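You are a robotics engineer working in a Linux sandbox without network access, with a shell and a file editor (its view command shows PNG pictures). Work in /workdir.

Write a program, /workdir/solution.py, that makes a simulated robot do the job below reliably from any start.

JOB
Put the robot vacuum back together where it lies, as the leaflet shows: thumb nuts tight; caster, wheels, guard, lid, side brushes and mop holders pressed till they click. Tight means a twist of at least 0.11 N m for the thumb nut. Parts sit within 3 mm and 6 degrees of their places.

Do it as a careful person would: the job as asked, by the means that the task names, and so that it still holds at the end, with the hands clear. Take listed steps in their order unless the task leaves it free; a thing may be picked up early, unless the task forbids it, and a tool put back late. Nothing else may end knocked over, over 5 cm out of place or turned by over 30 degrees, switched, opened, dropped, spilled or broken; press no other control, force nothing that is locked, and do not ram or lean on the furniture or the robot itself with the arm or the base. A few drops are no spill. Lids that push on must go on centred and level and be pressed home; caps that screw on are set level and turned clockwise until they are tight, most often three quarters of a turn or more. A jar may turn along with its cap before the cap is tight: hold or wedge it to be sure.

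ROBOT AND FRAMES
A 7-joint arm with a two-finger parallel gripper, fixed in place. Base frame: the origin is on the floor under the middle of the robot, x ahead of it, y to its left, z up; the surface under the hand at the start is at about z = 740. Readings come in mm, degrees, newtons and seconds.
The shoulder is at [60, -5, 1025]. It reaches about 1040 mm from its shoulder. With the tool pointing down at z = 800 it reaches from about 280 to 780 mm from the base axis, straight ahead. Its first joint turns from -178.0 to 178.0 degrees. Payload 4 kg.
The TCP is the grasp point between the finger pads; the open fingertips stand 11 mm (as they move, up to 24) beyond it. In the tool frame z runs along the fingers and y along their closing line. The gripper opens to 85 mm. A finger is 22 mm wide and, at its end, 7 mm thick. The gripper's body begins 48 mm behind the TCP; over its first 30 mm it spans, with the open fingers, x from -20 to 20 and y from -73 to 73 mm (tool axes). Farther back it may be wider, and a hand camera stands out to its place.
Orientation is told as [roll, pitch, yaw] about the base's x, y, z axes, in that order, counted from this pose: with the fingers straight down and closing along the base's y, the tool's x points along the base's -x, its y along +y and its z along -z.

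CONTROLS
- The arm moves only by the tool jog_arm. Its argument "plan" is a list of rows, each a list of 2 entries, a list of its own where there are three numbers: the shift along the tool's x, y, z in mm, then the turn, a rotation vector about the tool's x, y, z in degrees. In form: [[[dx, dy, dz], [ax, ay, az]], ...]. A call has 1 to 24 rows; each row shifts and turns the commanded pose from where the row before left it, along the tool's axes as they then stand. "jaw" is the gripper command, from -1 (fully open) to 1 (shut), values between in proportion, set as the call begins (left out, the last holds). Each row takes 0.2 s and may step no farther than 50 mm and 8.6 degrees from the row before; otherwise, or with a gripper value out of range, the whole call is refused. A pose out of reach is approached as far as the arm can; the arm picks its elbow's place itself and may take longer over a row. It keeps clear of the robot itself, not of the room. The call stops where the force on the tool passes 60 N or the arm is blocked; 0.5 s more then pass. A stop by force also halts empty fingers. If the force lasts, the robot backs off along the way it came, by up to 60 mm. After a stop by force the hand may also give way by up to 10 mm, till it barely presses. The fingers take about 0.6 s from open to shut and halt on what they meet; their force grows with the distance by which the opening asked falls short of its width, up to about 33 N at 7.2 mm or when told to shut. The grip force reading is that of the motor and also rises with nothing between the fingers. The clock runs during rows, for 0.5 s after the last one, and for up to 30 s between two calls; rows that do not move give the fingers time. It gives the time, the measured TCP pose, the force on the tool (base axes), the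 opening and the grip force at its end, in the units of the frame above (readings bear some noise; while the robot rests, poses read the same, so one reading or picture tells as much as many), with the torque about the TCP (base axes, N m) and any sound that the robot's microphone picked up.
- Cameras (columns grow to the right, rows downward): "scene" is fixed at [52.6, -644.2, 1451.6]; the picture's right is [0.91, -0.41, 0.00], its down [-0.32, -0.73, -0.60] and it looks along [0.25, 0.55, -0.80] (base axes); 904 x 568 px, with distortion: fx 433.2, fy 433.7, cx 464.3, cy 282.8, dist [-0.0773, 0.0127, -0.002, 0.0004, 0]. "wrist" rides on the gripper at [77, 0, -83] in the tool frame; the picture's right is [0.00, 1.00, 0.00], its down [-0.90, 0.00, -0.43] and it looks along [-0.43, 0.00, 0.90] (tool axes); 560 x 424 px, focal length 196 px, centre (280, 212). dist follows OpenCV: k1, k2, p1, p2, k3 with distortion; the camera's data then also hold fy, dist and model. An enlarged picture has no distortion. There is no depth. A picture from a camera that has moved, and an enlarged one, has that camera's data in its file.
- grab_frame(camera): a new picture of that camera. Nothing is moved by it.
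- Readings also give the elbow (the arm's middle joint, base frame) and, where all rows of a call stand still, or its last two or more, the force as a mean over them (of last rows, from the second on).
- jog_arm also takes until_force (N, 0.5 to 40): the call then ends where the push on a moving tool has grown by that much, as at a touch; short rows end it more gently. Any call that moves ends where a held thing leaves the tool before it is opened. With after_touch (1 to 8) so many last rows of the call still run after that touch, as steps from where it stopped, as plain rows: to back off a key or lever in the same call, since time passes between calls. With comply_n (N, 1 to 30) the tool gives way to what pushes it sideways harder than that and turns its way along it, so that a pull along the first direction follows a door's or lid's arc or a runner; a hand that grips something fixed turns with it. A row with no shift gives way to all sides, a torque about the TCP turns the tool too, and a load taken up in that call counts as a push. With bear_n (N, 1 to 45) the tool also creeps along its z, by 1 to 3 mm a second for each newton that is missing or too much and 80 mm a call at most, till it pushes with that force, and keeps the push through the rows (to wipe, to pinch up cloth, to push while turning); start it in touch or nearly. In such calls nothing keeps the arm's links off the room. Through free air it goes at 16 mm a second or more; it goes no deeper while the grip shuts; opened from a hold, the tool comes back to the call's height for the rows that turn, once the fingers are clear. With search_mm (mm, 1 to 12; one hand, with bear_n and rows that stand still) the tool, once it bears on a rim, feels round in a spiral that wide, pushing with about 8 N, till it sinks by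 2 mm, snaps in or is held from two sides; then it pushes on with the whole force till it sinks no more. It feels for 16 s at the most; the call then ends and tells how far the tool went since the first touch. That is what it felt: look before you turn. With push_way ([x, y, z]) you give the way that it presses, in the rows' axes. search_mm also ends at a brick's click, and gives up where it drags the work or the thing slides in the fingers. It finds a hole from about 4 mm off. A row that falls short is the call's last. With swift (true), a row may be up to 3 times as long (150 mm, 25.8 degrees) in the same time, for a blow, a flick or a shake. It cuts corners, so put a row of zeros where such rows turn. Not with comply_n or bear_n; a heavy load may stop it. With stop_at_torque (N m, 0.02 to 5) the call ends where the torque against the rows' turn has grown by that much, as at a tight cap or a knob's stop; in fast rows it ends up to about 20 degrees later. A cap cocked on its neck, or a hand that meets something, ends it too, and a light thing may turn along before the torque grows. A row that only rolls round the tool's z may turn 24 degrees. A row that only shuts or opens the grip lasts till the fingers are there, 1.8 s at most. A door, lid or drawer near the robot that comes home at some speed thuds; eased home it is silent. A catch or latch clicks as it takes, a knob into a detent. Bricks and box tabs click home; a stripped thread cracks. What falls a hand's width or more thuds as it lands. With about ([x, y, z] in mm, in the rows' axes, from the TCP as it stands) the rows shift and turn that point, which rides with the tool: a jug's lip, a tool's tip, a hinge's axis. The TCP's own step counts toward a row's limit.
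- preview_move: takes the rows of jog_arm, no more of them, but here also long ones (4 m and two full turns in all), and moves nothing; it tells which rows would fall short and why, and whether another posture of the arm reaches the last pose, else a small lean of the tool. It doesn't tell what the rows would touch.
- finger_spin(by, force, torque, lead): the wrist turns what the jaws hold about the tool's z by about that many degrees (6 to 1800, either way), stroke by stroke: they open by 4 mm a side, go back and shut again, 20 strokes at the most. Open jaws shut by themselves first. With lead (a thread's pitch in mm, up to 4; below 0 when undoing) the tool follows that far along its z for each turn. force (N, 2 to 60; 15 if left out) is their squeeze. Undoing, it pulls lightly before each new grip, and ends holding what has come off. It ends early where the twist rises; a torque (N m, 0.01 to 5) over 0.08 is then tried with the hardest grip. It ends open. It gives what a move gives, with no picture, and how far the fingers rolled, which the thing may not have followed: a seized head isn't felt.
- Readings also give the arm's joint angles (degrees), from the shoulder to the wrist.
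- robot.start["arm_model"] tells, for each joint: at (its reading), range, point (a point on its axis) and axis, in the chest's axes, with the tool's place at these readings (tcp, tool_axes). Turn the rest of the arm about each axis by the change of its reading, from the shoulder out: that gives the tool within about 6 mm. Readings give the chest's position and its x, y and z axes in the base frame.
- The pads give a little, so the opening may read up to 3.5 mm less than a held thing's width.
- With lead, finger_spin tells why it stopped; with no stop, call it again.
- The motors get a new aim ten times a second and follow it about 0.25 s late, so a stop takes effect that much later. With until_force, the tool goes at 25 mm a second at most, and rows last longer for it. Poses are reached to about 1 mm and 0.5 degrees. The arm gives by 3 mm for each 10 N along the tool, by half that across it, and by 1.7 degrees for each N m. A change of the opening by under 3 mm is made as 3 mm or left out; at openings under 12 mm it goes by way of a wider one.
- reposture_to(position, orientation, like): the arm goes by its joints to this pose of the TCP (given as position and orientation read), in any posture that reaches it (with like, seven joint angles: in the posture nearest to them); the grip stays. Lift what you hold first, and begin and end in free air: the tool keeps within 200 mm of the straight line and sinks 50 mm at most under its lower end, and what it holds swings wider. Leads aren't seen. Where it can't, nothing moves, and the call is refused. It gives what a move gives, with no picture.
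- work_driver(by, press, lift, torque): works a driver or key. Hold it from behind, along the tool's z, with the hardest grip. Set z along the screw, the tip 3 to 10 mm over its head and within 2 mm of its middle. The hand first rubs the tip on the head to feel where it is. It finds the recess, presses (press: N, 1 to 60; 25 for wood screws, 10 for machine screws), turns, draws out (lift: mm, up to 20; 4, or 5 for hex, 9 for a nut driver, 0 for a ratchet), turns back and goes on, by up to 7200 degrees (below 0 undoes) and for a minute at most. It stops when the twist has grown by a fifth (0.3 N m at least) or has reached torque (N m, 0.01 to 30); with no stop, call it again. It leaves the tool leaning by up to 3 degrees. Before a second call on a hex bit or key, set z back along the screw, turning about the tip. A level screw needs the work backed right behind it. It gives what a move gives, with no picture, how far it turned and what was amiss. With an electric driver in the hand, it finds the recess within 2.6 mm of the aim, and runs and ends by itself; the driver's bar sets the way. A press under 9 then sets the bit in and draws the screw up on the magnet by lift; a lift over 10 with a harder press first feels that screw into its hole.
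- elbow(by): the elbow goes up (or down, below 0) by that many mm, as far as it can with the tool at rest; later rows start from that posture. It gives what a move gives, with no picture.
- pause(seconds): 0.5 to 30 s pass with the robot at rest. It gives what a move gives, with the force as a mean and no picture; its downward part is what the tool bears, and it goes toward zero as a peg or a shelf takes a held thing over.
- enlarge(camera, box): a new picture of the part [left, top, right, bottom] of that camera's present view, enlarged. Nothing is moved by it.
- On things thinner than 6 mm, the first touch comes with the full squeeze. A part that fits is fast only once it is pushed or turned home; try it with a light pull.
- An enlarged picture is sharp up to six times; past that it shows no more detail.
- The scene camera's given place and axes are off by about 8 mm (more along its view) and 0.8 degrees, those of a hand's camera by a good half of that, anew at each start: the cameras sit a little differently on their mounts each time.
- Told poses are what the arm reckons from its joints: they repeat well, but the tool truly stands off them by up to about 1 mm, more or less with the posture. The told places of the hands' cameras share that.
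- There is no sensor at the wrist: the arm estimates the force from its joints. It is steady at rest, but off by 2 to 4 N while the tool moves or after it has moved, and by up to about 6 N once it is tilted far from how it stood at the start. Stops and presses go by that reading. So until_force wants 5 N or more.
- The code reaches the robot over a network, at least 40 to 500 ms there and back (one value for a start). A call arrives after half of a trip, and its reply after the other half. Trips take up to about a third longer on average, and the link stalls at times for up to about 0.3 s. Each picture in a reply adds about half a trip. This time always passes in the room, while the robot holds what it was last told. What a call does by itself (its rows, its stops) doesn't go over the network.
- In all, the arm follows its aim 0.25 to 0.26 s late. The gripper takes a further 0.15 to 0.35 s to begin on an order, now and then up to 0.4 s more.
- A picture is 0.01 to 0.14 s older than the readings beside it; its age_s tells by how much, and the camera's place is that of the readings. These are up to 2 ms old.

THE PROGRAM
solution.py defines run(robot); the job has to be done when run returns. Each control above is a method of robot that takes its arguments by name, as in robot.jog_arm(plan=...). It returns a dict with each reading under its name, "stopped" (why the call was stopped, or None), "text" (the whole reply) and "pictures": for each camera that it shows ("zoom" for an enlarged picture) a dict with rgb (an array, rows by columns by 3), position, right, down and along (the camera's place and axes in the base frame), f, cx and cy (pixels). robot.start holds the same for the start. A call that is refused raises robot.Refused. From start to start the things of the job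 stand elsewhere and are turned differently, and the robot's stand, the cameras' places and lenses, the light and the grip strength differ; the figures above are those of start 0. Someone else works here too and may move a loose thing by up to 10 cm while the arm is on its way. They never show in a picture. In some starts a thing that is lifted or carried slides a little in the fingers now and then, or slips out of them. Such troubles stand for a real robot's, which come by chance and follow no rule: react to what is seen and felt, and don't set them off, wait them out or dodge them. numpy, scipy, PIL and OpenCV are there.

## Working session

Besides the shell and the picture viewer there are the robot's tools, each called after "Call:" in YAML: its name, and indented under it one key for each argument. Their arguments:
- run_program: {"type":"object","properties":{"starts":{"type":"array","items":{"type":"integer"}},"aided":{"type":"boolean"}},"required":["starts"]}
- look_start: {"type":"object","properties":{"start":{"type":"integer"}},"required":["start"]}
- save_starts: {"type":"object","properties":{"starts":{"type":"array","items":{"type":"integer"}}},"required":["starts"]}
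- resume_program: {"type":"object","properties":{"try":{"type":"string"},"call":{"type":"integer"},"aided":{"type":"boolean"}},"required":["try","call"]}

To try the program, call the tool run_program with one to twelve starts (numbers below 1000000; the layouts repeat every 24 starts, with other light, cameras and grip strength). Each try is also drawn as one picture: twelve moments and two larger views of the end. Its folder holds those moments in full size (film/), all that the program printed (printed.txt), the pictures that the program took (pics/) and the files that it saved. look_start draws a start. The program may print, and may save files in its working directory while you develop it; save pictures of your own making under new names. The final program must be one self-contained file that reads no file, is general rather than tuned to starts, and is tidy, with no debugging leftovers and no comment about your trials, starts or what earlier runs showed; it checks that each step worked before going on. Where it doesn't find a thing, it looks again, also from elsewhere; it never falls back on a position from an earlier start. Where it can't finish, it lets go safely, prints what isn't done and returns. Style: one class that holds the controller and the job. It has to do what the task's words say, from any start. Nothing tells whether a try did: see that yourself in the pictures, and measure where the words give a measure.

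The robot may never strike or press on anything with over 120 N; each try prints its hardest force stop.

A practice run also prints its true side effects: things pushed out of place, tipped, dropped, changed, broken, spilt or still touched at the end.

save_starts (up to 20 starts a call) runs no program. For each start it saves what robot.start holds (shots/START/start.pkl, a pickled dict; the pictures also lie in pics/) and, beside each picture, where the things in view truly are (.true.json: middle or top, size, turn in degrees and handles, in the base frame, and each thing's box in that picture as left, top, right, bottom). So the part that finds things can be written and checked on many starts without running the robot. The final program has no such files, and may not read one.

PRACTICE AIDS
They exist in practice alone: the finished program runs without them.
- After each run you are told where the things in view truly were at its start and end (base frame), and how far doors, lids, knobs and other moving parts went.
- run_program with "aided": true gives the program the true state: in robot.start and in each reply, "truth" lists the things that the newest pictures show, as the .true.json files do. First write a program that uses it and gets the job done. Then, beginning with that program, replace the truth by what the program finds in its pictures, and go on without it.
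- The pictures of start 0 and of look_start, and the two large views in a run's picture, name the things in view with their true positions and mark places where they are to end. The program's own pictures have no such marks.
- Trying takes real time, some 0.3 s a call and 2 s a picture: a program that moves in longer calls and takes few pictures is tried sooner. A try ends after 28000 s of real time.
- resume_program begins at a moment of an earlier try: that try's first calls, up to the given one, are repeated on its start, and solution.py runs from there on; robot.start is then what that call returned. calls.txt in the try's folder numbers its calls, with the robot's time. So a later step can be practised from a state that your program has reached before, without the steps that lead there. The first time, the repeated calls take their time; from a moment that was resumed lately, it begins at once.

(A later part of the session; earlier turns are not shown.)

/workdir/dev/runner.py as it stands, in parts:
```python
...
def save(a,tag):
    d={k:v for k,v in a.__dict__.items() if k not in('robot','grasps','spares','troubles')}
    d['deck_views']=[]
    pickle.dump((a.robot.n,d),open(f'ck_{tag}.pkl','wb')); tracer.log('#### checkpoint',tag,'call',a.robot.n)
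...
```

Call:
run_program:
  starts: [65,66,67,68,69,70,71,72,73,74,75,76]

```text
start 65: the program ran to its end; ended at 1960 s after 980 calls; force stops 2, the hardest at 64 N; side effects: none; picture: runs/028_start65/film.png
truly, at the start (base frame, mm): robot vacuum middle [514.0, -75.0, 780.0], turned -90.0 degrees; battery pack middle [553.0, 151.0, 755.0], turned 12.0 degrees; battery cover middle [651.0, 453.0, 747.0], turned 170.0 degrees; brush roller middle [360.0, 213.0, 754.0], turned -94.0 degrees; water cartridge middle [375.0, -436.0, 756.0], turned 22.0 degrees; dust cassette middle [375.0, -316.0, 760.0], turned -85.0 degrees; foam filter middle [708.0, -417.0, 746.0], turned -124.0 degrees; pleated filter middle [470.0, -413.0, 747.0], turned -103.0 degrees; mop pad middle [702.0, -298.0, 747.0], turned -67.0 degrees; mop pad middle [834.0, -614.0, 747.0], turned -97.0 degrees; thumb nut middle [434.0, 489.0, 746.0], turned -64.0 degrees; thumb nut middle [648.0, 370.0, 746.0], turned 165.0 degrees; ball caster middle [636.0, 140.0, 755.0], turned -81.0 degrees; drive wheel middle [759.0, 167.0, 758.0], turned -95.0 degrees; drive wheel middle [551.0, 323.0, 758.0], turned -127.0 degrees; roller guard middle [441.0, 235.0, 748.0], turned -85.0 degrees
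truly, at the end (base frame, mm): robot vacuum middle [515.0, -75.0, 780.0], turned -90.0 degrees; battery cover middle [595.0, -74.0, 813.0], turned 90.0 degrees; brush roller middle [514.0, -75.0, 793.0], turned 90.0 degrees; water cartridge middle [457.0, -75.0, 800.0], turned 91.0 degrees; dust cassette middle [406.0, -76.0, 786.0], turned -90.0 degrees; mop pad middle [427.0, 18.0, 817.0], turned -37.0 degrees; mop pad middle [429.0, -168.0, 817.0], turned 8.0 degrees; thumb nut middle [594.0, -23.0, 816.0], turned -138.0 degrees; thumb nut middle [595.0, -125.0, 816.0], turned 103.0 degrees; ball caster middle [647.0, -74.0, 807.0], turned 90.0 degrees; drive wheel middle [514.0, 52.0, 807.0], turned 90.0 degrees; drive wheel middle [515.0, -202.0, 807.0], turned -90.0 degrees; roller guard middle [515.0, -75.0, 810.0], turned 90.0 degrees; side brush middle [617.0, 28.0, 814.0], turned -31.0 degrees; side brush middle [618.0, -184.0, 814.0], turned -30.0 degrees; cassette lid middle [406.0, -76.0, 812.0], turned -89.0 degrees
The vacuum is assembled.

start 66: the program ran to its end; ended at 2270 s after 1265 calls; force stops 2, the hardest at 63 N; side effects: none; picture: runs/028_start66/film.png
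truly, at the start (base frame, mm): robot vacuum middle [405.0, -125.0, 780.0], turned -90.0 degrees; battery pack middle [507.0, 105.0, 755.0], turned -97.0 degrees; battery cover middle [422.0, 374.0, 747.0], turned -18.0 degrees; brush roller middle [291.0, 181.0, 754.0], turned -89.0 degrees; water cartridge middle [682.0, -379.0, 756.0], turned -178.0 degrees; dust cassette middle [265.0, -551.0, 760.0], turned -108.0 degrees; foam filter middle [332.0, -679.0, 746.0], turned 88.0 degrees; pleated filter middle [363.0, -531.0, 747.0], turned 53.0 degrees; mop pad middle [574.0, -381.0, 747.0], turned 40.0 degrees; mop pad middle [561.0, -524.0, 747.0], turned -2.0 degrees; thumb nut middle [587.0, 181.0, 746.0], turned 157.0 degrees; thumb nut middle [242.0, 301.0, 746.0], turned 125.0 degrees; ball caster middle [279.0, 400.0, 755.0], turned 58.0 degrees; drive wheel middle [484.0, 224.0, 758.0], turned -164.0 degrees; drive wheel middle [694.0, 223.0, 758.0], turned -168.0 degrees; roller guard middle [378.0, 178.0, 748.0], turned 96.0 degrees
truly, at the end (base frame, mm): robot vacuum middle [405.0, -125.0, 780.0], turned -90.0 degrees; battery cover middle [485.0, -126.0, 813.0], turned -91.0 degrees; brush roller middle [405.0, -126.0, 793.0], turned 90.0 degrees; water cartridge middle [347.0, -125.0, 800.0], turned 90.0 degrees; dust cassette middle [296.0, -125.0, 786.0], turned -90.0 degrees; mop pad middle [319.0, -32.0, 817.0], turned 69.0 degrees; mop pad middle [317.0, -219.0, 817.0], turned -17.0 degrees; thumb nut middle [485.0, -177.0, 816.0], turned 116.0 degrees; thumb nut middle [485.0, -75.0, 816.0], turned -172.0 degrees; ball caster middle [537.0, -126.0, 807.0], turned 90.0 degrees; drive wheel middle [404.0, -252.0, 807.0], turned -90.0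 degrees; drive wheel middle [406.0, 2.0, 807.0], turned 90.0 degrees; roller guard middle [405.0, -125.0, 810.0], turned -90.0 degrees; side brush middle [494.0, -237.0, 814.0], turned -143.0 degrees; side brush middle [508.0, -24.0, 814.0], turned -30.0 degrees; cassette lid middle [297.0, -125.0, 813.0], turned -90.0 degrees
The vacuum is assembled.

start 67: the program ran to its end; ended at 1990 s after 986 calls; force stops 1, the hardest at 62 N; side effects: none; picture: runs/028_start67/film.png
truly, at the start (base frame, mm): robot vacuum middle [530.0, 20.0, 780.0], turned -90.0 degrees; battery pack middle [855.0, 321.0, 755.0], turned 50.0 degrees; battery cover middle [568.0, 402.0, 747.0], turned 78.0 degrees; brush roller middle [384.0, 299.0, 754.0], turned -91.0 degrees; water cartridge middle [485.0, -462.0, 756.0], turned -102.0 degrees; dust cassette middle [376.0, -223.0, 760.0], turned -92.0 degrees; foam filter middle [453.0, -207.0, 746.0], turned 97.0 degrees; pleated filter middle [540.0, -352.0, 747.0], turned 158.0 degrees; mop pad middle [694.0, -275.0, 747.0], turned 170.0 degrees; mop pad middle [396.0, -475.0, 747.0], turned -6.0 degrees; thumb nut middle [579.0, 297.0, 746.0], turned 57.0 degrees; thumb nut middle [331.0, 236.0, 746.0], turned 79.0 degrees; ball caster middle [431.0, 604.0, 755.0], turned -83.0 degrees; drive wheel middle [666.0, 300.0, 758.0], turned -88.0 degrees; drive wheel middle [667.0, 513.0, 758.0], turned 7.0 degrees; roller guard middle [456.0, 337.0, 748.0], turned -89.0 degrees
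truly, at the end (base frame, mm): robot vacuum middle [531.0, 20.0, 780.0], turned -90.0 degrees; battery cover middle [612.0, 19.0, 813.0], turned 90.0 degrees; brush roller middle [531.0, 20.0, 793.0], turned -90.0 degrees; water cartridge middle [473.0, 20.0, 800.0], turned -90.0 degrees; dust cassette middle [422.0, 20.0, 786.0], turned 90.0 degrees; mop pad middle [444.0, 113.0, 817.0], turned -145.0 degrees; mop pad middle [444.0, -73.0, 817.0], turned 39.0 degrees; thumb nut middle [611.0, 71.0, 816.0], turned 10.0 degrees; thumb nut middle [611.0, -31.0, 816.0], turned 18.0 degrees; ball caster middle [663.0, 20.0, 807.0], turned -90.0 degrees; drive wheel middle [531.0, 147.0, 807.0], turned -90.0 degrees; drive wheel middle [531.0, -107.0, 807.0], turned -90.0 degrees; roller guard middle [531.0, 20.0, 810.0], turned -90.0 degrees; side brush middle [620.0, 122.0, 814.0], turned -148.0 degrees; side brush middle [634.0, -90.0, 814.0], turned -29.0 degrees; cassette lid middle [422.0, 20.0, 812.0], turned -90.0 degrees
The vacuum is assembled.

start 68: the program ran to its end; ended at 1981 s after 962 calls; force stops 1, the hardest at 63 N; side effects: none; picture: runs/028_start68/film.png
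truly, at the start (base frame, mm): robot vacuum middle [467.0, -87.0, 780.0], turned -93.0 degrees; battery pack middle [488.0, 208.0, 755.0], turned -100.0 degrees; battery cover middle [538.0, 399.0, 747.0], turned -92.0 degrees; brush roller middle [305.0, 224.0, 754.0], turned -83.0 degrees; water cartridge middle [350.0, -561.0, 756.0], turned -163.0 degrees; dust cassette middle [330.0, -332.0, 760.0], turned 103.0 degrees; foam filter middle [437.0, -330.0, 746.0], turned -87.0 degrees; pleated filter middle [458.0, -584.0, 747.0], turned -154.0 degrees; mop pad middle [640.0, -318.0, 747.0], turned -155.0 degrees; mop pad middle [596.0, -411.0, 747.0], turned -70.0 degrees; thumb nut middle [648.0, 183.0, 746.0], turned 82.0 degrees; thumb nut middle [303.0, 473.0, 746.0], turned 72.0 degrees; ball caster middle [307.0, 375.0, 755.0], turned 29.0 degrees; drive wheel middle [685.0, 285.0, 758.0], turned -96.0 degrees; drive wheel middle [573.0, 139.0, 758.0], turned -91.0 degrees; roller guard middle [385.0, 243.0, 748.0], turned -91.0 degrees
truly, at the end (base frame, mm): robot vacuum middle [467.0, -87.0, 780.0], turned -93.0 degrees; battery cover middle [548.0, -92.0, 813.0], turned -93.0 degrees; brush roller middle [467.0, -86.0, 793.0], turned 87.0 degrees; water cartridge middle [410.0, -83.0, 800.0], turned -93.0 degrees; dust cassette middle [359.0, -81.0, 786.0], turned 87.0 degrees; mop pad middle [386.0, 11.0, 817.0], turned -131.0 degrees; mop pad middle [375.0, -175.0, 817.0], turned -58.0 degrees; thumb nut middle [550.0, -40.0, 816.0], turned 54.0 degrees; thumb nut middle [544.0, -142.0, 816.0], turned -23.0 degrees; ball caster middle [599.0, -94.0, 807.0], turned 87.0 degrees; drive wheel middle [475.0, 40.0, 807.0], turned 87.0 degrees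; drive wheel middle [460.0, -213.0, 807.0], turned -93.0 degrees; roller guard middle [467.0, -87.0, 810.0], turned 87.0 degrees; side brush middle [562.0, 10.0, 814.0], turned -153.0 degrees; side brush middle [550.0, -202.0, 814.0], turned -154.0 degrees; cassette lid middle [359.0, -80.0, 813.0], turned -93.0 degrees
The vacuum is assembled.

start 69: the program ran to its end; ended at 2090 s after 1066 calls; force stops 2, the hardest at 63 N; side effects: none; picture: runs/028_start69/film.png
truly, at the start (base frame, mm): robot vacuum middle [389.0, -290.0, 780.0], turned -135.0 degrees; battery pack middle [690.0, -223.0, 755.0], turned -72.0 degrees; battery cover middle [653.0, 118.0, 747.0], turned 169.0 degrees; brush roller middle [468.0, 33.0, 754.0], turned -144.0 degrees; water cartridge middle [52.0, -568.0, 756.0], turned -127.0 degrees; dust cassette middle [109.0, -351.0, 760.0], turned -147.0 degrees; foam filter middle [190.0, -440.0, 746.0], turned -144.0 degrees; pleated filter middle [-24.0, -657.0, 747.0], turned 74.0 degrees; mop pad middle [125.0, -505.0, 747.0], turned 61.0 degrees; mop pad middle [314.0, -624.0, 747.0], turned 179.0 degrees; thumb nut middle [779.0, -140.0, 746.0], turned -138.0 degrees; thumb nut middle [779.0, 9.0, 746.0], turned 156.0 degrees; ball caster middle [637.0, -51.0, 755.0], turned -86.0 degrees; drive wheel middle [601.0, -145.0, 758.0], turned -166.0 degrees; drive wheel middle [707.0, -95.0, 758.0], turned 84.0 degrees; roller guard middle [536.0, -31.0, 748.0], turned -132.0 degrees
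truly, at the end (base frame, mm): robot vacuum middle [389.0, -290.0, 780.0], turned -135.0 degrees; battery cover middle [446.0, -348.0, 813.0], turned 45.0 degrees; brush roller middle [389.0, -290.0, 793.0], turned -135.0 degrees; water cartridge middle [349.0, -250.0, 800.0], turned -135.0 degrees; dust cassette middle [313.0, -213.0, 786.0], turned 45.0 degrees; mop pad middle [263.0, -295.0, 817.0], turned 92.0 degrees; mop pad middle [394.0, -163.0, 817.0], turned -140.0 degrees; thumb nut middle [410.0, -383.0, 816.0], turned 178.0 degrees; thumb nut middle [482.0, -311.0, 816.0], turned 113.0 degrees; ball caster middle [483.0, -384.0, 807.0], turned -135.0 degrees; drive wheel middle [299.0, -380.0, 807.0], turned 45.0 degrees; drive wheel middle [479.0, -200.0, 807.0], turned -135.0 degrees; roller guard middle [389.0, -290.0, 810.0], turned -135.0 degrees; side brush middle [524.0, -282.0, 814.0], turned 168.0 degrees; side brush middle [375.0, -431.0, 814.0], turned 165.0 degrees; cassette lid middle [313.0, -213.0, 812.0], turned 45.0 degrees
The vacuum is assembled.

start 70: the program ran to its end; ended at 1998 s after 939 calls; force stops 2, the hardest at 63 N; side effects: none; picture: runs/028_start70/film.png
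truly, at the start (base frame, mm): robot vacuum middle [430.0, 20.0, 780.0], turned -90.0 degrees; battery pack middle [276.0, 494.0, 755.0], turned -83.0 degrees; battery cover middle [506.0, 547.0, 747.0], turned 93.0 degrees; brush roller middle [228.0, 228.0, 754.0], turned 96.0 degrees; water cartridge middle [392.0, -492.0, 756.0], turned 75.0 degrees; dust cassette middle [281.0, -263.0, 760.0], turned -91.0 degrees; foam filter middle [365.0, -220.0, 746.0], turned -107.0 degrees; pleated filter middle [355.0, -337.0, 747.0], turned -79.0 degrees; mop pad middle [744.0, -370.0, 747.0], turned 47.0 degrees; mop pad middle [676.0, -237.0, 747.0], turned 63.0 degrees; thumb nut middle [439.0, 372.0, 746.0], turned 57.0 degrees; thumb nut middle [482.0, 314.0, 746.0], turned 166.0 degrees; ball caster middle [438.0, 430.0, 755.0], turned 95.0 degrees; drive wheel middle [569.0, 249.0, 758.0], turned -5.0 degrees; drive wheel middle [595.0, 421.0, 758.0], turned -10.0 degrees; roller guard middle [343.0, 314.0, 748.0], turned -103.0 degrees
truly, at the end (base frame, mm): robot vacuum middle [430.0, 20.0, 780.0], turned -90.0 degrees; battery cover middle [511.0, 19.0, 813.0], turned 90.0 degrees; brush roller middle [430.0, 20.0, 793.0], turned 90.0 degrees; water cartridge middle [373.0, 20.0, 800.0], turned 90.0 degrees; dust cassette middle [322.0, 20.0, 786.0], turned 90.0 degrees; mop pad middle [343.0, -73.0, 817.0], turned 34.0 degrees; mop pad middle [344.0, 113.0, 817.0], turned 94.0 degrees; thumb nut middle [510.0, -31.0, 816.0], turned -4.0 degrees; thumb nut middle [510.0, 71.0, 816.0], turned 139.0 degrees; ball caster middle [562.0, 20.0, 807.0], turned -91.0 degrees; drive wheel middle [430.0, -107.0, 807.0], turned 90.0 degrees; drive wheel middle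 [430.0, 147.0, 807.0], turned -90.0 degrees; roller guard middle [430.0, 20.0, 810.0], turned -90.0 degrees; side brush middle [533.0, 122.0, 814.0], turned -30.0 degrees; side brush middle [520.0, -90.0, 814.0], turned -150.0 degrees; cassette lid middle [322.0, 20.0, 812.0], turned 90.0 degrees
The vacuum is assembled.

start 71: the program ran to its end; ended at 2152 s after 1063 calls; force stops 0; side effects: none; picture: runs/028_start71/film.png
truly, at the start (base frame, mm): robot vacuum middle [478.0, -84.0, 780.0], turned -91.0 degrees; battery pack middle [375.0, 407.0, 755.0], turned 92.0 degrees; battery cover middle [502.0, 317.0, 747.0], turned 90.0 degrees; brush roller middle [323.0, 191.0, 754.0], turned -89.0 degrees; water cartridge middle [395.0, -616.0, 756.0], turned 161.0 degrees; dust cassette middle [306.0, -323.0, 760.0], turned -90.0 degrees; foam filter middle [643.0, -506.0, 746.0], turned -118.0 degrees; pleated filter middle [469.0, -304.0, 747.0], turned -91.0 degrees; mop pad middle [399.0, -407.0, 747.0], turned -16.0 degrees; mop pad middle [756.0, -328.0, 747.0], turned -29.0 degrees; thumb nut middle [607.0, 320.0, 746.0], turned 163.0 degrees; thumb nut middle [469.0, 444.0, 746.0], turned 132.0 degrees; ball caster middle [312.0, 322.0, 755.0], turned -110.0 degrees; drive wheel middle [580.0, 150.0, 758.0], turned 125.0 degrees; drive wheel middle [703.0, 256.0, 758.0], turned 65.0 degrees; roller guard middle [398.0, 204.0, 748.0], turned -88.0 degrees
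truly, at the end (base frame, mm): robot vacuum middle [478.0, -85.0, 780.0], turned -91.0 degrees; battery cover middle [559.0, -86.0, 813.0], turned 89.0 degrees; brush roller middle [478.0, -84.0, 793.0], turned 89.0 degrees; water cartridge middle [421.0, -84.0, 800.0], turned -91.0 degrees; dust cassette middle [370.0, -83.0, 786.0], turned -91.0 degrees; mop pad middle [390.0, -177.0, 817.0], turned -1.0 degrees; mop pad middle [392.0, 10.0, 817.0], turned -37.0 degrees; thumb nut middle [557.0, -137.0, 816.0], turned 102.0 degrees; thumb nut middle [559.0, -35.0, 816.0], turned 72.0 degrees; ball caster middle [610.0, -86.0, 807.0], turned 89.0 degrees; drive wheel middle [480.0, 42.0, 807.0], turned -91.0 degrees; drive wheel middle [477.0, -212.0, 807.0], turned -91.0 degrees; roller guard middle [478.0, -85.0, 810.0], turned 89.0 degrees; side brush middle [576.0, 28.0, 814.0], turned 89.0 degrees; side brush middle [565.0, -195.0, 814.0], turned -159.0 degrees; cassette lid middle [370.0, -83.0, 812.0], turned 89.0 degrees
The vacuum is assembled.

start 72: the program ran to its end; ended at 2217 s after 1152 calls; force stops 1, the hardest at 62 N; side effects: none; picture: runs/028_start72/film.png
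truly, at the start (base frame, mm): robot vacuum middle [430.0, -80.0, 780.0], turned -90.0 degrees; battery pack middle [507.0, 142.0, 755.0], turned -31.0 degrees; battery cover middle [446.0, 338.0, 747.0], turned -84.0 degrees; brush roller middle [266.0, 226.0, 754.0], turned -103.0 degrees; water cartridge middle [392.0, -608.0, 756.0], turned -56.0 degrees; dust cassette middle [296.0, -310.0, 760.0], turned -91.0 degrees; foam filter middle [389.0, -320.0, 746.0], turned 67.0 degrees; pleated filter middle [333.0, -450.0, 747.0], turned -5.0 degrees; mop pad middle [626.0, -300.0, 747.0], turned -157.0 degrees; mop pad middle [585.0, -442.0, 747.0], turned 56.0 degrees; thumb nut middle [229.0, 49.0, 746.0], turned -86.0 degrees; thumb nut middle [524.0, 286.0, 746.0], turned 52.0 degrees; ball caster middle [355.0, 393.0, 755.0], turned -130.0 degrees; drive wheel middle [697.0, 163.0, 758.0], turned 22.0 degrees; drive wheel middle [584.0, 274.0, 758.0], turned 0.0 degrees; roller guard middle [353.0, 226.0, 748.0], turned -89.0 degrees
truly, at the end (base frame, mm): robot vacuum middle [430.0, -80.0, 780.0], turned -90.0 degrees; battery cover middle [511.0, -80.0, 813.0], turned -90.0 degrees; brush roller middle [431.0, -80.0, 793.0], turned 90.0 degrees; water cartridge middle [373.0, -80.0, 800.0], turned -90.0 degrees; dust cassette middle [322.0, -81.0, 786.0], turned -90.0 degrees; mop pad middle [344.0, -174.0, 817.0], turned -157.0 degrees; mop pad middle [344.0, 13.0, 817.0], turned 101.0 degrees; thumb nut middle [510.0, -29.0, 816.0], turned -116.0 degrees; thumb nut middle [510.0, -131.0, 816.0], turned 9.0 degrees; ball caster middle [562.0, -80.0, 807.0], turned -90.0 degrees; drive wheel middle [430.0, 47.0, 807.0], turned 90.0 degrees;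 drive wheel middle [430.0, -207.0, 807.0], turned 90.0 degrees; roller guard middle [430.0, -80.0, 810.0], turned 90.0 degrees; side brush middle [527.0, -178.0, 814.0], turned 89.0 degrees; side brush middle [520.0, 22.0, 814.0], turned -149.0 degrees; cassette lid middle [322.0, -81.0, 813.0], turned -90.0 degrees
The vacuum is assembled.

start 73: the program ran to its end; ended at 1864 s after 1026 calls; force stops 2, the hardest at 64 N; side effects: none; picture: runs/028_start73/film.png
truly, at the start (base frame, mm): robot vacuum middle [580.0, 20.0, 780.0], turned -90.0 degrees; battery pack middle [559.0, 572.0, 755.0], turned -107.0 degrees; battery cover middle [622.0, 421.0, 747.0], turned -87.0 degrees; brush roller middle [405.0, 401.0, 754.0], turned 82.0 degrees; water cartridge middle [424.0, -466.0, 756.0], turned 0.0 degrees; dust cassette middle [435.0, -214.0, 760.0], turned -95.0 degrees; foam filter middle [525.0, -240.0, 746.0], turned -1.0 degrees; pleated filter middle [424.0, -351.0, 747.0], turned 105.0 degrees; mop pad middle [725.0, -217.0, 747.0], turned -62.0 degrees; mop pad middle [816.0, -305.0, 747.0], turned -77.0 degrees; thumb nut middle [866.0, 364.0, 746.0], turned -133.0 degrees; thumb nut middle [482.0, 464.0, 746.0], turned 66.0 degrees; ball caster middle [656.0, 282.0, 755.0], turned -3.0 degrees; drive wheel middle [742.0, 255.0, 758.0], turned -7.0 degrees; drive wheel middle [802.0, 462.0, 758.0], turned -41.0 degrees; roller guard middle [496.0, 318.0, 748.0], turned -97.0 degrees
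truly, at the end (base frame, mm): robot vacuum middle [581.0, 20.0, 780.0], turned -90.0 degrees; battery cover middle [662.0, 19.0, 813.0], turned -90.0 degrees; brush roller middle [581.0, 20.0, 793.0], turned 90.0 degrees; water cartridge middle [523.0, 20.0, 800.0], turned 90.0 degrees; dust cassette middle [472.0, 20.0, 786.0], turned 90.0 degrees; mop pad middle [494.0, -74.0, 817.0], turned -62.0 degrees; mop pad middle [494.0, 113.0, 817.0], turned 83.0 degrees; thumb nut middle [661.0, -31.0, 816.0], turned 67.0 degrees; thumb nut middle [661.0, 71.0, 816.0], turned 12.0 degrees; ball caster middle [713.0, 20.0, 807.0], turned 90.0 degrees; drive wheel middle [581.0, -107.0, 807.0], turned 90.0 degrees; drive wheel middle [581.0, 147.0, 807.0], turned 90.0 degrees; roller guard middle [581.0, 20.0, 810.0], turned -90.0 degrees; side brush middle [677.0, 134.0, 814.0], turned 91.0 degrees; side brush middle [670.0, -90.0, 814.0], turned -150.0 degrees; cassette lid middle [472.0, 20.0, 812.0], turned 90.0 degrees
The vacuum is assembled.

start 74: the program ran to its end; ended at 2130 s after 1126 calls; force stops 0; side effects: none; picture: runs/028_start74/film.png
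truly, at the start (base frame, mm): robot vacuum middle [470.0, -28.0, 780.0], turned -93.0 degrees; battery pack middle [564.0, 261.0, 755.0], turned -170.0 degrees; battery cover middle [728.0, 259.0, 747.0], turned -99.0 degrees; brush roller middle [326.0, 303.0, 754.0], turned -93.0 degrees; water cartridge middle [420.0, -445.0, 756.0], turned -170.0 degrees; dust cassette middle [330.0, -279.0, 760.0], turned -86.0 degrees; foam filter middle [406.0, -262.0, 746.0], turned -101.0 degrees; pleated filter middle [421.0, -367.0, 747.0], turned -91.0 degrees; mop pad middle [534.0, -404.0, 747.0], turned 146.0 degrees; mop pad middle [658.0, -369.0, 747.0], turned -61.0 degrees; thumb nut middle [486.0, 303.0, 746.0], turned 101.0 degrees; thumb nut middle [521.0, 195.0, 746.0], turned -126.0 degrees; ball caster middle [428.0, 485.0, 755.0], turned -142.0 degrees; drive wheel middle [532.0, 389.0, 758.0], turned 93.0 degrees; drive wheel middle [718.0, 405.0, 758.0], turned -60.0 degrees; roller guard middle [412.0, 271.0, 748.0], turned -86.0 degrees
truly, at the end (base frame, mm): robot vacuum middle [471.0, -29.0, 780.0], turned -93.0 degrees; battery cover middle [551.0, -33.0, 813.0], turned -93.0 degrees; brush roller middle [471.0, -29.0, 793.0], turned -93.0 degrees; water cartridge middle [413.0, -25.0, 800.0], turned -93.0 degrees; dust cassette middle [362.0, -23.0, 786.0], turned -93.0 degrees; mop pad middle [389.0, 69.0, 817.0], turned -157.0 degrees; mop pad middle [380.0, -117.0, 817.0], turned -49.0 degrees; thumb nut middle [548.0, -84.0, 816.0], turned 51.0 degrees; thumb nut middle [553.0, 18.0, 816.0], turned -172.0 degrees; ball caster middle [603.0, -35.0, 807.0], turned 87.0 degrees; drive wheel middle [477.0, 98.0, 807.0], turned 87.0 degrees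; drive wheel middle [464.0, -155.0, 807.0], turned -93.0 degrees; roller guard middle [471.0, -29.0, 810.0], turned 87.0 degrees; side brush middle [554.0, -143.0, 814.0], turned -153.0 degrees; side brush middle [579.0, 68.0, 814.0], turned -33.0 degrees; cassette lid middle [362.0, -23.0, 812.0], turned -93.0 degrees
The vacuum is assembled.

start 75: the program ran to its end; ended at 1863 s after 948 calls; force stops 3, the hardest at 63 N; side effects: none; picture: runs/028_start75/film.png
truly, at the start (base frame, mm): robot vacuum middle [406.0, -36.0, 780.0], turned -90.0 degrees; battery pack middle [359.0, 473.0, 755.0], turned 26.0 degrees; battery cover middle [512.0, 363.0, 747.0], turned -71.0 degrees; brush roller middle [245.0, 270.0, 754.0], turned -88.0 degrees; water cartridge middle [389.0, -493.0, 756.0], turned 55.0 degrees; dust cassette middle [275.0, -280.0, 760.0], turned -68.0 degrees; foam filter middle [374.0, -259.0, 746.0], turned -82.0 degrees; pleated filter middle [373.0, -376.0, 747.0], turned -64.0 degrees; mop pad middle [483.0, -354.0, 747.0], turned -109.0 degrees; mop pad middle [583.0, -293.0, 747.0], turned 68.0 degrees; thumb nut middle [608.0, 437.0, 746.0], turned 103.0 degrees; thumb nut middle [283.0, 490.0, 746.0], turned -20.0 degrees; ball caster middle [429.0, 222.0, 755.0], turned -124.0 degrees; drive wheel middle [635.0, 250.0, 758.0], turned -81.0 degrees; drive wheel middle [510.0, 229.0, 758.0], turned 166.0 degrees; roller guard middle [330.0, 244.0, 748.0], turned -96.0 degrees
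truly, at the end (base frame, mm): robot vacuum middle [406.0, -36.0, 780.0], turned -90.0 degrees; battery cover middle [487.0, -36.0, 813.0], turned -89.0 degrees; brush roller middle [406.0, -36.0, 793.0], turned 90.0 degrees; water cartridge middle [349.0, -36.0, 800.0], turned 90.0 degrees; dust cassette middle [298.0, -37.0, 786.0], turned -90.0 degrees; mop pad middle [320.0, -130.0, 817.0], turned -94.0 degrees; mop pad middle [319.0, 57.0, 817.0], turned 113.0 degrees; thumb nut middle [486.0, 16.0, 816.0], turned 44.0 degrees; thumb nut middle [486.0, -86.0, 816.0], turned -111.0 degrees; ball caster middle [538.0, -35.0, 807.0], turned 90.0 degrees; drive wheel middle [405.0, 91.0, 807.0], turned 90.0 degrees; drive wheel middle [407.0, -163.0, 807.0], turned -89.0 degrees; roller guard middle [406.0, -36.0, 810.0], turned 90.0 degrees; side brush middle [503.0, -133.0, 814.0], turned 90.0 degrees; side brush middle [494.0, 67.0, 814.0], turned -150.0 degrees; cassette lid middle [298.0, -36.0, 813.0], turned 91.0 degrees
The vacuum is assembled.

start 76: the program ran to its end; ended at 2203 s after 1181 calls; force stops 1, the hardest at 61 N; side effects: none; picture: runs/028_start76/film.png
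truly, at the start (base frame, mm): robot vacuum middle [567.0, 210.0, 780.0], turned -89.0 degrees; battery pack middle [763.0, 503.0, 755.0], turned -108.0 degrees; battery cover middle [642.0, 686.0, 747.0], turned 176.0 degrees; brush roller middle [346.0, 502.0, 754.0], turned -90.0 degrees; water cartridge middle [678.0, -287.0, 756.0], turned 2.0 degrees; dust cassette middle [366.0, -50.0, 760.0], turned 48.0 degrees; foam filter middle [481.0, -45.0, 746.0], turned -103.0 degrees; pleated filter middle [461.0, -179.0, 747.0], turned -163.0 degrees; mop pad middle [717.0, -5.0, 747.0], turned -92.0 degrees; mop pad middle [696.0, -83.0, 747.0], turned -89.0 degrees; thumb nut middle [696.0, 443.0, 746.0], turned 27.0 degrees; thumb nut middle [672.0, 557.0, 746.0], turned -68.0 degrees; ball caster middle [337.0, 620.0, 755.0], turned 15.0 degrees; drive wheel middle [588.0, 460.0, 758.0], turned -105.0 degrees; drive wheel middle [383.0, 787.0, 758.0], turned 16.0 degrees; roller guard middle [461.0, 570.0, 748.0], turned -82.0 degrees
truly, at the end (base frame, mm): robot vacuum middle [568.0, 211.0, 780.0], turned -89.0 degrees; battery cover middle [649.0, 211.0, 813.0], turned 91.0 degrees; brush roller middle [568.0, 211.0, 793.0], turned -89.0 degrees; water cartridge middle [510.0, 209.0, 800.0], turned 91.0 degrees; dust cassette middle [459.0, 209.0, 786.0], turned 91.0 degrees; mop pad middle [483.0, 116.0, 817.0], turned -77.0 degrees; mop pad middle [479.0, 302.0, 817.0], turned -57.0 degrees; thumb nut middle [649.0, 161.0, 816.0], turned -10.0 degrees; thumb nut middle [647.0, 263.0, 816.0], turned 137.0 degrees; ball caster middle [700.0, 213.0, 807.0], turned 91.0 degrees; drive wheel middle [565.0, 338.0, 807.0], turned 91.0 degrees; drive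 wheel middle [570.0, 84.0, 807.0], turned -89.0 degrees; roller guard middle [568.0, 211.0, 810.0], turned -89.0 degrees; side brush middle [672.0, 102.0, 814.0], turned -29.0 degrees; side brush middle [669.0, 315.0, 814.0], turned -29.0 degrees; cassette lid middle [459.0, 209.0, 812.0], turned 91.0 degrees
The vacuum is assembled.
```

```bash
cd /workdir && cp solution.py dev/old/solution_028.py && ls runs/028_start66 && ls runs/028_start66/pics | wc -l && head -5 runs/028_start66/calls.txt | cut -c1-300; cat dev/replay.py; cat dev/brushyaw.py; cat dev/tracer.py
```

```text
calls.txt
film
film.png
pics
printed.txt
solution.py
700
1 5.9 s reposture_to
2 6.0 s enlarge
3 8.9 s jog_arm
4 9.9 s jog_arm
5 10.0 s enlarge
import sys,os,time; sys.path.insert(0,'/workdir/dev'); os.makedirs('/tmp/rp',exist_ok=True); os.chdir('/tmp/rp')
from vis import *
from runner import *
import p3_sight,p5_job
class Dummy: start={}; Refused=KeyError
def world(run,ck='0'):
    a=load(Dummy(),f'/workdir/runs/{run}/ck_{ck}.pkl')
    a.fixtures=[(LEAFLET if len(m.edges) else WALL,f) for m,f in a.fixtures]
    return a
def view_of(a,p,opening=85):
    v=make_view(p,a.lens,a.balance,a.bias); v.tool=v.told@inverse(a.mount); v.hand=[(hand_shape(opening),v.tool)]; return v
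def tiles(run,a):
    return [pic(f) for f in sorted(glob.glob(f'/workdir/runs/{run}/pics/*_zoom.png')) if int(os.path.basename(f)[:3])<=a.robot.n+1][13:]
_IDX={}
def shot(run,n,a):
    """view n of a run, with the state that went with it"""
    d=pickle.load(open(f'/workdir/runs/{run}/v%03d.pkl'%n,'rb'))
    if run not in _IDX:
        fs=sorted(glob.glob(f'/workdir/runs/{run}/pics/*_zoom.json'),key=lambda f:int(os.path.basename(f).split('_')[0])); js=[json.load(open(f)) for f in fs]; js=[j.get('camera_data',j) for j in js]
        _IDX[run]=fs,np.array([[*j['position'],j['f'],j['cx'],j['cy']] for j in js])
    fs,K=_IDX[run]; k=np.abs(K-np.r_[d['told'][:3,3]+a.bias,d['f'],d['centre']]).sum(1).argmin()
    v=view_of(a,pic(fs[k][:-4]+'png'),d['opening'])
    v.index=k; v.files=fs
    a.vacuum=d['vacuum']; a.loose=[Record(kind=BY[n],frame=f,trust=1.5) for n,f in d['loose']]; a.seated=[Record(kind=BY[n],seat=f) for n,f in d['seated']]
    a.held=d['held'] and Record(kind=BY[d['held'][0]],local=d['held'][1])
    return v
"""yaw errors of the two brushes in all pictures from step 13 on"""
from replay import *
import re
for run in sys.argv[1:]:
    if not os.path.exists(f'/workdir/runs/{run}/ck_20.pkl'): continue
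    cks={int(a):int(b) for a,b in re.findall(r'checkpoint (\d+) call (\d+)',open(f'/workdir/runs/{run}/log.txt').read())}
    fs=sorted(glob.glob(f'/workdir/runs/{run}/pics/*_zoom.png'),key=lambda f:int(os.path.basename(f).split('_')[0]))
    a=world(run,20); print(run,{k:v for k,v in cks.items() if k>11}); rows=[[],[]]
    for f in fs:
        n=int(os.path.basename(f).split('_')[0])
        if n<cks[13]-12: continue
        v=view_of(a,pic(f))
        for row,p in zip(rows,[p for p in a.seated if p.kind.name=='side brush']):
            F=a.vacuum@p.seat
            if not in_picture(v,project(v,F[:3,3]),30): continue
            fr,s=max((fit([v],p.kind.model,F@flat(0,0,0,y),(1,1,.3,.1,.1,6),(),(2.5,1.5,.8,.5)) for y in range(-24,25,12)),key=lambda r:r[1])
            if s>0.55: row.append('%d:%.0f'%(n,wrap(difference(fr,F)[5],120)))
    for r in rows: print('   ',' '.join(r))
import numpy as np, pickle, cv2
from p4_plan import *
from PIL import Image
np.set_printoptions(suppress=True,precision=2,linewidth=200)
LOG=open('log.txt','a'); N=[0]; CALLS=[0]
def fmt(a):
    if isinstance(a,(float,np.floating)): return '%.2f'%a
    if isinstance(a,np.ndarray): return '['+' '.join('%.2f'%x for x in a.ravel())+']'
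    return str(a)
def log(*a): print(*map(fmt,a),file=LOG,flush=True)
def overlay(view,things,others=()):
    im=np.ascontiguousarray(view.rgb).copy()
    for m,f in things:
        if not len(m.edges): continue
        p,_,rim=visible_edges(view,m,f,[*view.hand,*[t for t in things if t[1] is not f]])
        for q,r in zip(project(view,p)-.5,rim): cv2.circle(im,(int(round(q[0]*16)),int(round(q[1]*16))),10,(255,0,255) if r else (0,255,0),-1,cv2.LINE_AA,4)
    return im
def trace(what,*a):
    if what=='note': log('##',*a)
    elif what=='reply':
        s=a[0]; r=s.state
        log('   t%.0f'%r['time'],np.array(r['position']),'lean %.0f'%lean_of(s.tool),'F',np.array(r['ft_force']),'w',r['grip_width'],r['finger_force'],'j3 %.0f j7 %.0f'%(r['joint angles'][2],r['joint angles'][6]),
            'err %.1f'%norm(difference(s.tool,s.aim)),(r['stopped'] or '').replace('the force on the tool changed by as much as was asked','TOUCH').split(';')[0][:120],{k:v for k,v in r.items() if not k.startswith('stopped in') and k not in ('stopped','text','time','position','orientation','ft_force','moment','grip_width','finger_force','joint angles','elbow','chest position','chest axes','pictures','truth','mean force',"joints allow a turn about the tool's z of")} or '')
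    elif what=='anyhow':
        s,views,sketches,sort,point=a; CALLS[0]+=1
        pickle.dump(dict(views=[{k:v for k,v in w.__dict__.items() if k not in('smooth',)} for w in views],sketches=sketches,name=sort.name,point=point,things=s.things(),table=s.table),open('any%03d.pkl'%CALLS[0],'wb')); log('## any',CALLS[0])
    elif what=='ribs':
        s,view,frame,nut=a; import p3_sight; old=p3_sight.DEBUG; p3_sight.DEBUG=lambda n,f,r: log('## ribs',r,'top',nut.frame[2,2]); knurled(view,frame); p3_sight.DEBUG=old; trace('view',s,view)
    elif what=='classes':
        s,view=a[:2]; N[0]+=1; im=view.rgb.copy(); im[view.classes==WOOD]//=4; Image.fromarray(im).save('v%03d.jpg'%N[0],quality=90); log('   view',N[0])
    elif what=='view':
        s,view=a[:2]; N[0]+=1; things=s.things()
        if s.held: things.append((s.held.model,view.tool@s.held.local))
        im=overlay(view,things); Image.fromarray(im).save('v%03d.jpg'%N[0],quality=90); log('   view',N[0])
        pickle.dump(dict(told=view.told,f=view.f,centre=view.centre,opening=s.opening,vacuum=s.vacuum,held=s.held and (s.held.kind.name,s.held.local),loose=[(p.kind.name,p.frame) for p in s.loose],seated=[(p.kind.name,p.seat) for p in s.seated]),open('v%03d.pkl'%N[0],'wb'))
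```

View /workdir/runs/028_start71/film.png

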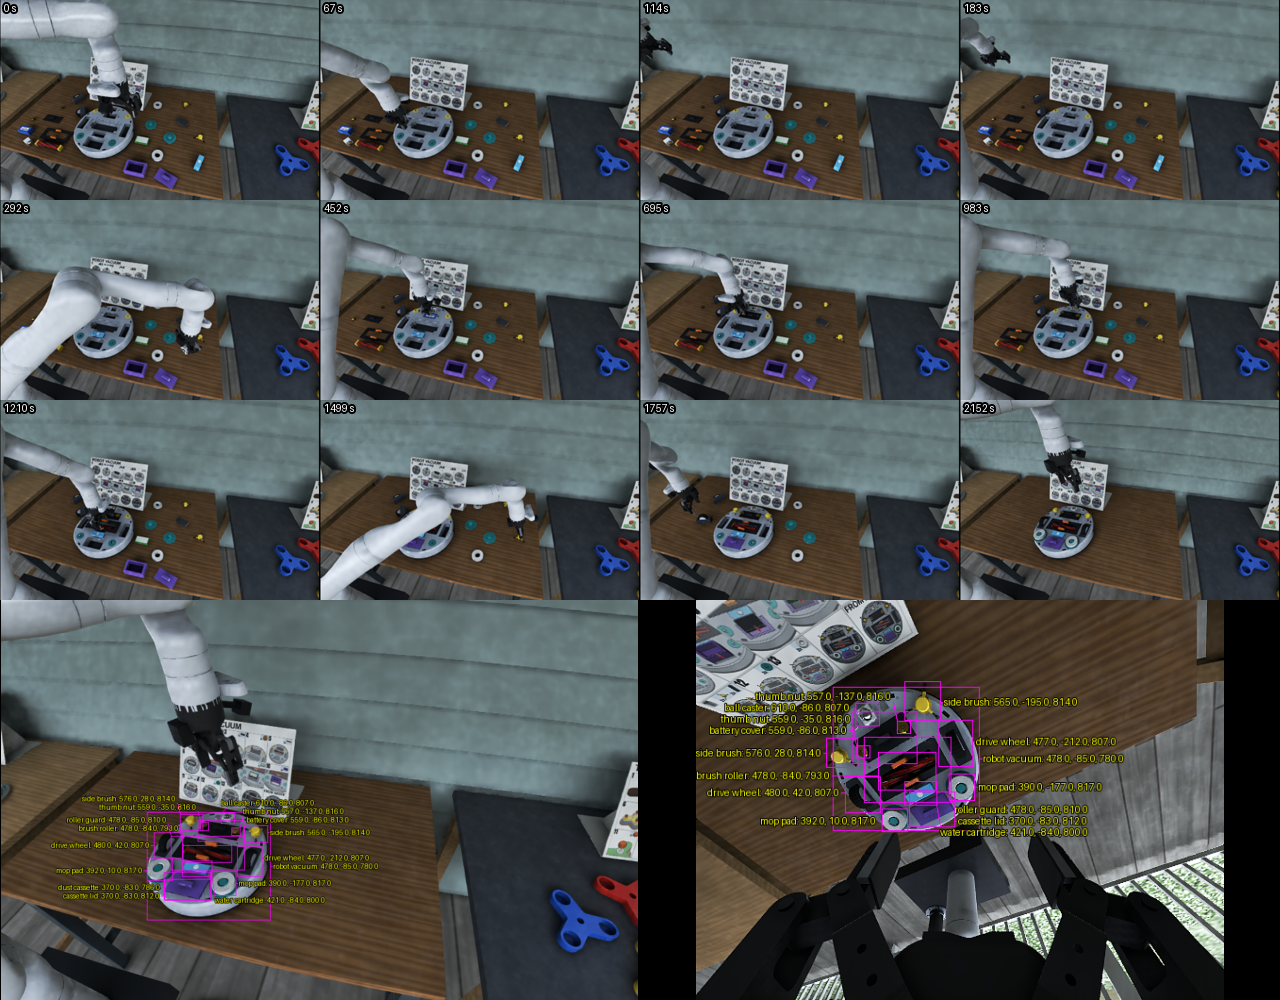

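```bash
cd /workdir && cat dev/vis.py | head -40; python - <<'EOF'
import glob,os,json,re,numpy as np
from PIL import Image, ImageDraw
for run in ('028_start71',):
    calls={int(l.split()[0]):float(l.split()[1]) for l in open(f'runs/{run}/calls.txt') if l.split()[0].isdigit()}
    fs=sorted(glob.glob(f'runs/{run}/pics/*_zoom.png'),key=lambda f:int(os.path.basename(f).split('_')[0]))
    sel=[f for f in fs if 1440<calls[int(os.path.basename(f).split('_')[0])]<1720]
    print(len(sel))
    W,H=224,170; cols=8; im=Image.new('RGB',(W*cols,H*((len(sel)+cols-1)//cols)))
    for i,f in enumerate(sel):
        t=Image.open(f).resize((W,H)); n=int(os.path.basename(f).split('_')[0]); ImageDraw.Draw(t).text((2,2),f'{n} {calls[n]:.0f}s',fill='cyan'); im.paste(t,(i%cols*W,i//cols*H))
    im.save('/tmp/b71.png')
EOF
```

```text
import sys,pickle,glob; sys.path.insert(0,'/workdir/dev')
from p3_sight import *
from PIL import Image
PAL=np.array([(150,100,50),(30,30,30),(230,230,230),(255,0,0),(255,255,0),(0,200,0),(0,150,150),(100,200,255),(0,0,255),(160,0,255),(0,0,0),(255,128,128),(90,90,90)],np.uint8)
PAL=np.vstack([PAL,PAL//3+(0,30,60)]).astype(np.uint8)
def grid(ims,cols,out='/tmp/m.png',scale=1):
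    ims=[cv2.resize(np.ascontiguousarray(i),None,fx=scale,fy=scale,interpolation=cv2.INTER_AREA if scale<1 else cv2.INTER_NEAREST) for i in ims]
    h=max(i.shape[0] for i in ims); w=max(i.shape[1] for i in ims)
    W=np.zeros((h*((len(ims)+cols-1)//cols),w*cols,3),np.uint8)
    for k,i in enumerate(ims): W[k//cols*h:k//cols*h+i.shape[0],k%cols*w:k%cols*w+i.shape[1]]=i
    Image.fromarray(W).save(out)
def data(s): return pickle.load(open(f'/workdir/runs/009_start{s}/data.pkl','rb'))
def overlay(view,things,scale=1,others=()):
    im=cv2.resize(view.rgb,None,fx=scale,fy=scale,interpolation=cv2.INTER_CUBIC)
    for m,f in things:
        if not len(m.edges): continue
        p,_,rim=visible_edges(view,m,f,others)
        for q,r in zip(project(view,p)*scale-.5,rim): cv2.circle(im,(int(round(q[0]*16)),int(round(q[1]*16))),12,(255,0,255) if r else (0,255,0),-1,cv2.LINE_AA,4)
    return im
import json,os
def pic(f):
    j=json.load(open(f[:-4]+'.json')); j=j.get('camera_data',j)
    j['rgb']=np.array(Image.open(f).convert('RGB')); return j
def zooms(run): return [pic(f) for f in sorted(glob.glob(f'/workdir/runs/{run}/pics/*_zoom.png'))]Traceback (most recent call last):
  File "<stdin>", line 6, in <module>
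KeyError: 1065
```

View /tmp/b71.png

```text
The path /tmp/b71.png does not exist. Please provide a valid path.
```

```bash
cd /workdir && ls runs/028_start71/pics | sort -n | sed -n '1,6p;680,720p' | tr '\n' ' '; tail -3 runs/028_start71/calls.txt; grep -c enlarge runs/028_start71/calls.txt;  grep enlarge runs/028_start71/calls.txt | tail -3; cat runs/028_start71/pics/$(ls runs/028_start71/pics | sort -n | grep json | tail -2 | head -1)
```

```text
000_scene.json 000_scene.png 000_wrist.json 000_wrist.png 003_zoom.json 003_zoom.png 1061 2147.4 s jog_arm
1062 2150.3 s jog_arm
1063 2151.5 s jog_arm
291
1051 2128.6 s enlarge
1053 2130.2 s enlarge
1054 2130.8 s enlarge
{"position": [450.9, -211.9, 941.8], "right": [-0.5122, -0.8589, 0.0065], "down": [-0.7949, 0.4768, 0.3752], "along": [-0.3253, 0.187, -0.927], "f": 572.4, "cx": 266.8, "cy": 87.7, "age_s": 0.018}
```

```bash
cd /workdir && cat > dev/sheet.py <<'EOF'
import glob,os,sys
from PIL import Image, ImageDraw
run,t0,t1=sys.argv[1],float(sys.argv[2]),float(sys.argv[3])
calls={int(l.split()[0]):float(l.split()[1]) for l in open(f'/workdir/runs/{run}/calls.txt') if l.split()[0].isdigit()}
num=lambda f:int(os.path.basename(f).split('_')[0])
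T=lambda n:calls.get(n-1,1e9)
fs=sorted(glob.glob(f'/workdir/runs/{run}/pics/*_zoom.png'),key=num)
sel=[f for f in fs if t0<T(num(f))<t1]
W,H=200,151; cols=8; im=Image.new('RGB',(W*cols,H*((len(sel)+cols-1)//cols)))
for i,f in enumerate(sel):
    t=Image.open(f).resize((W,H)); n=num(f); ImageDraw.Draw(t).text((2,2),f'{n} {T(n):.0f}s',fill='cyan'); im.paste(t,(i%cols*W,i//cols*H))
im.save('/tmp/sheet.png'); print(len(sel))
EOF
python dev/sheet.py 028_start71 1440 1700
```

```text
43
```

View /tmp/sheet.png

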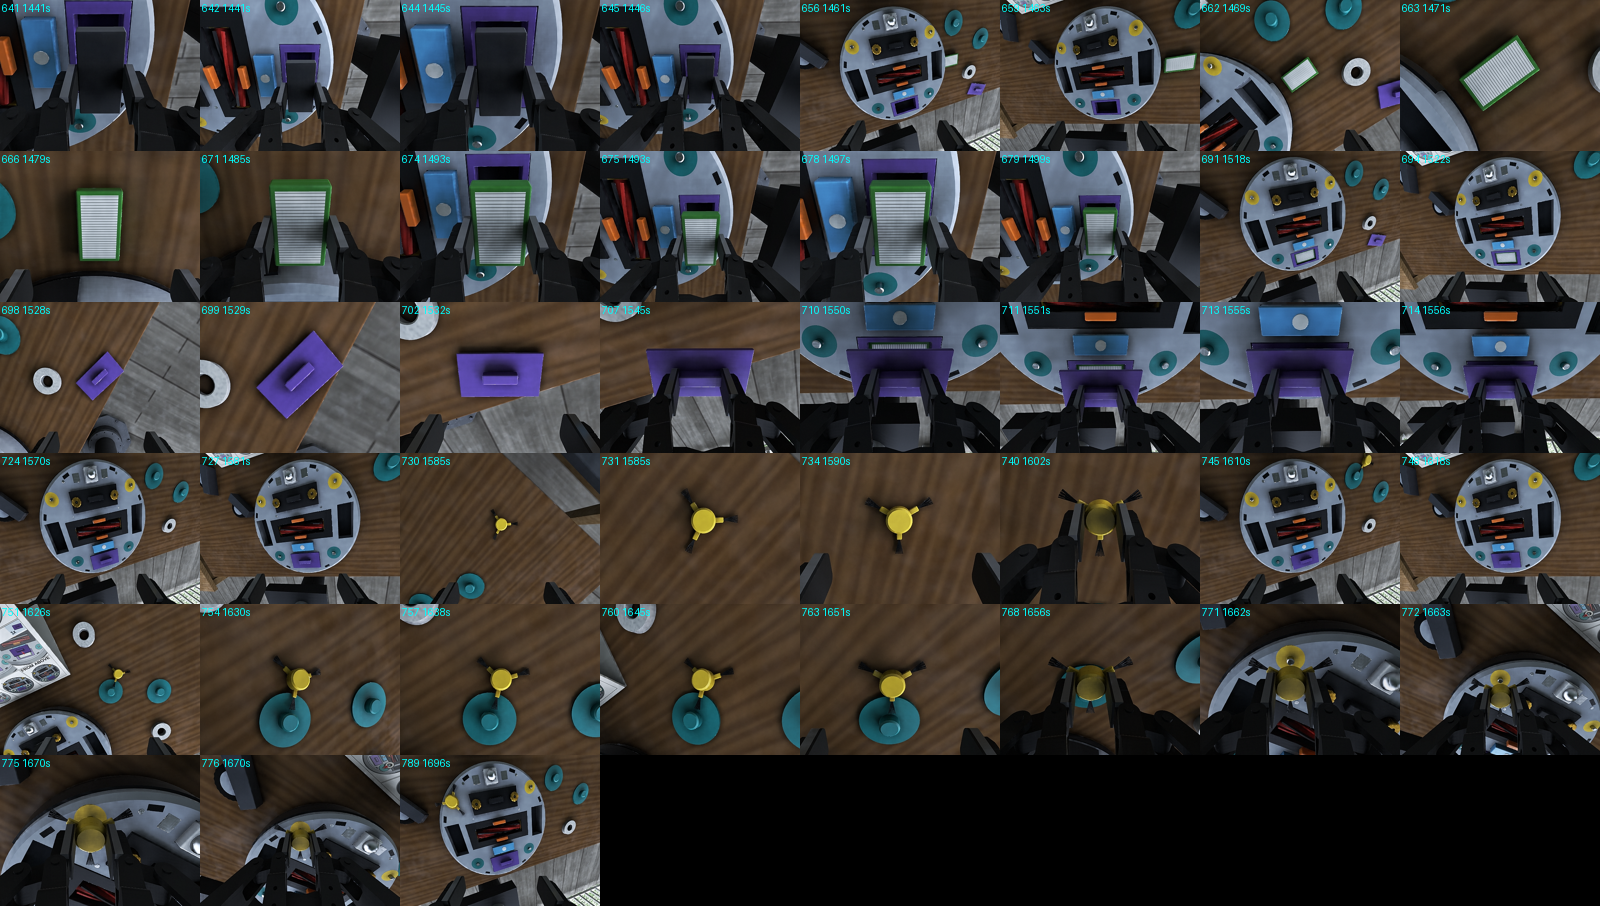

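```bash
cd /workdir && python dev/sheet.py 028_start71 1695 1800 && cp /tmp/sheet.png /tmp/s1.png && awk '$2>1735 && $2<1775' runs/028_start71/calls.txt | tr '\n' ';'; python dev/sheet.py 028_start66 1560 1800
```

```text
15
811 1736.2 s jog_arm;812 1737.4 s jog_arm;813 1737.6 s enlarge;814 1739.9 s jog_arm;815 1742.1 s jog_arm;816 1745.4 s jog_arm;817 1747.3 s jog_arm;818 1748.9 s jog_arm;819 1751.3 s jog_arm;820 1752.5 s jog_arm;821 1752.7 s enlarge;822 1753.2 s enlarge;823 1757.2 s jog_arm;824 1759.6 s reposture_to;825 1760.7 s jog_arm;826 1761.0 s enlarge;827 1762.7 s jog_arm;828 1764.9 s jog_arm;829 1767.0 s jog_arm;830 1768.5 s jog_arm;831 1768.8 s enlarge;832 1772.3 s jog_arm;833 1773.8 s jog_arm;43
```

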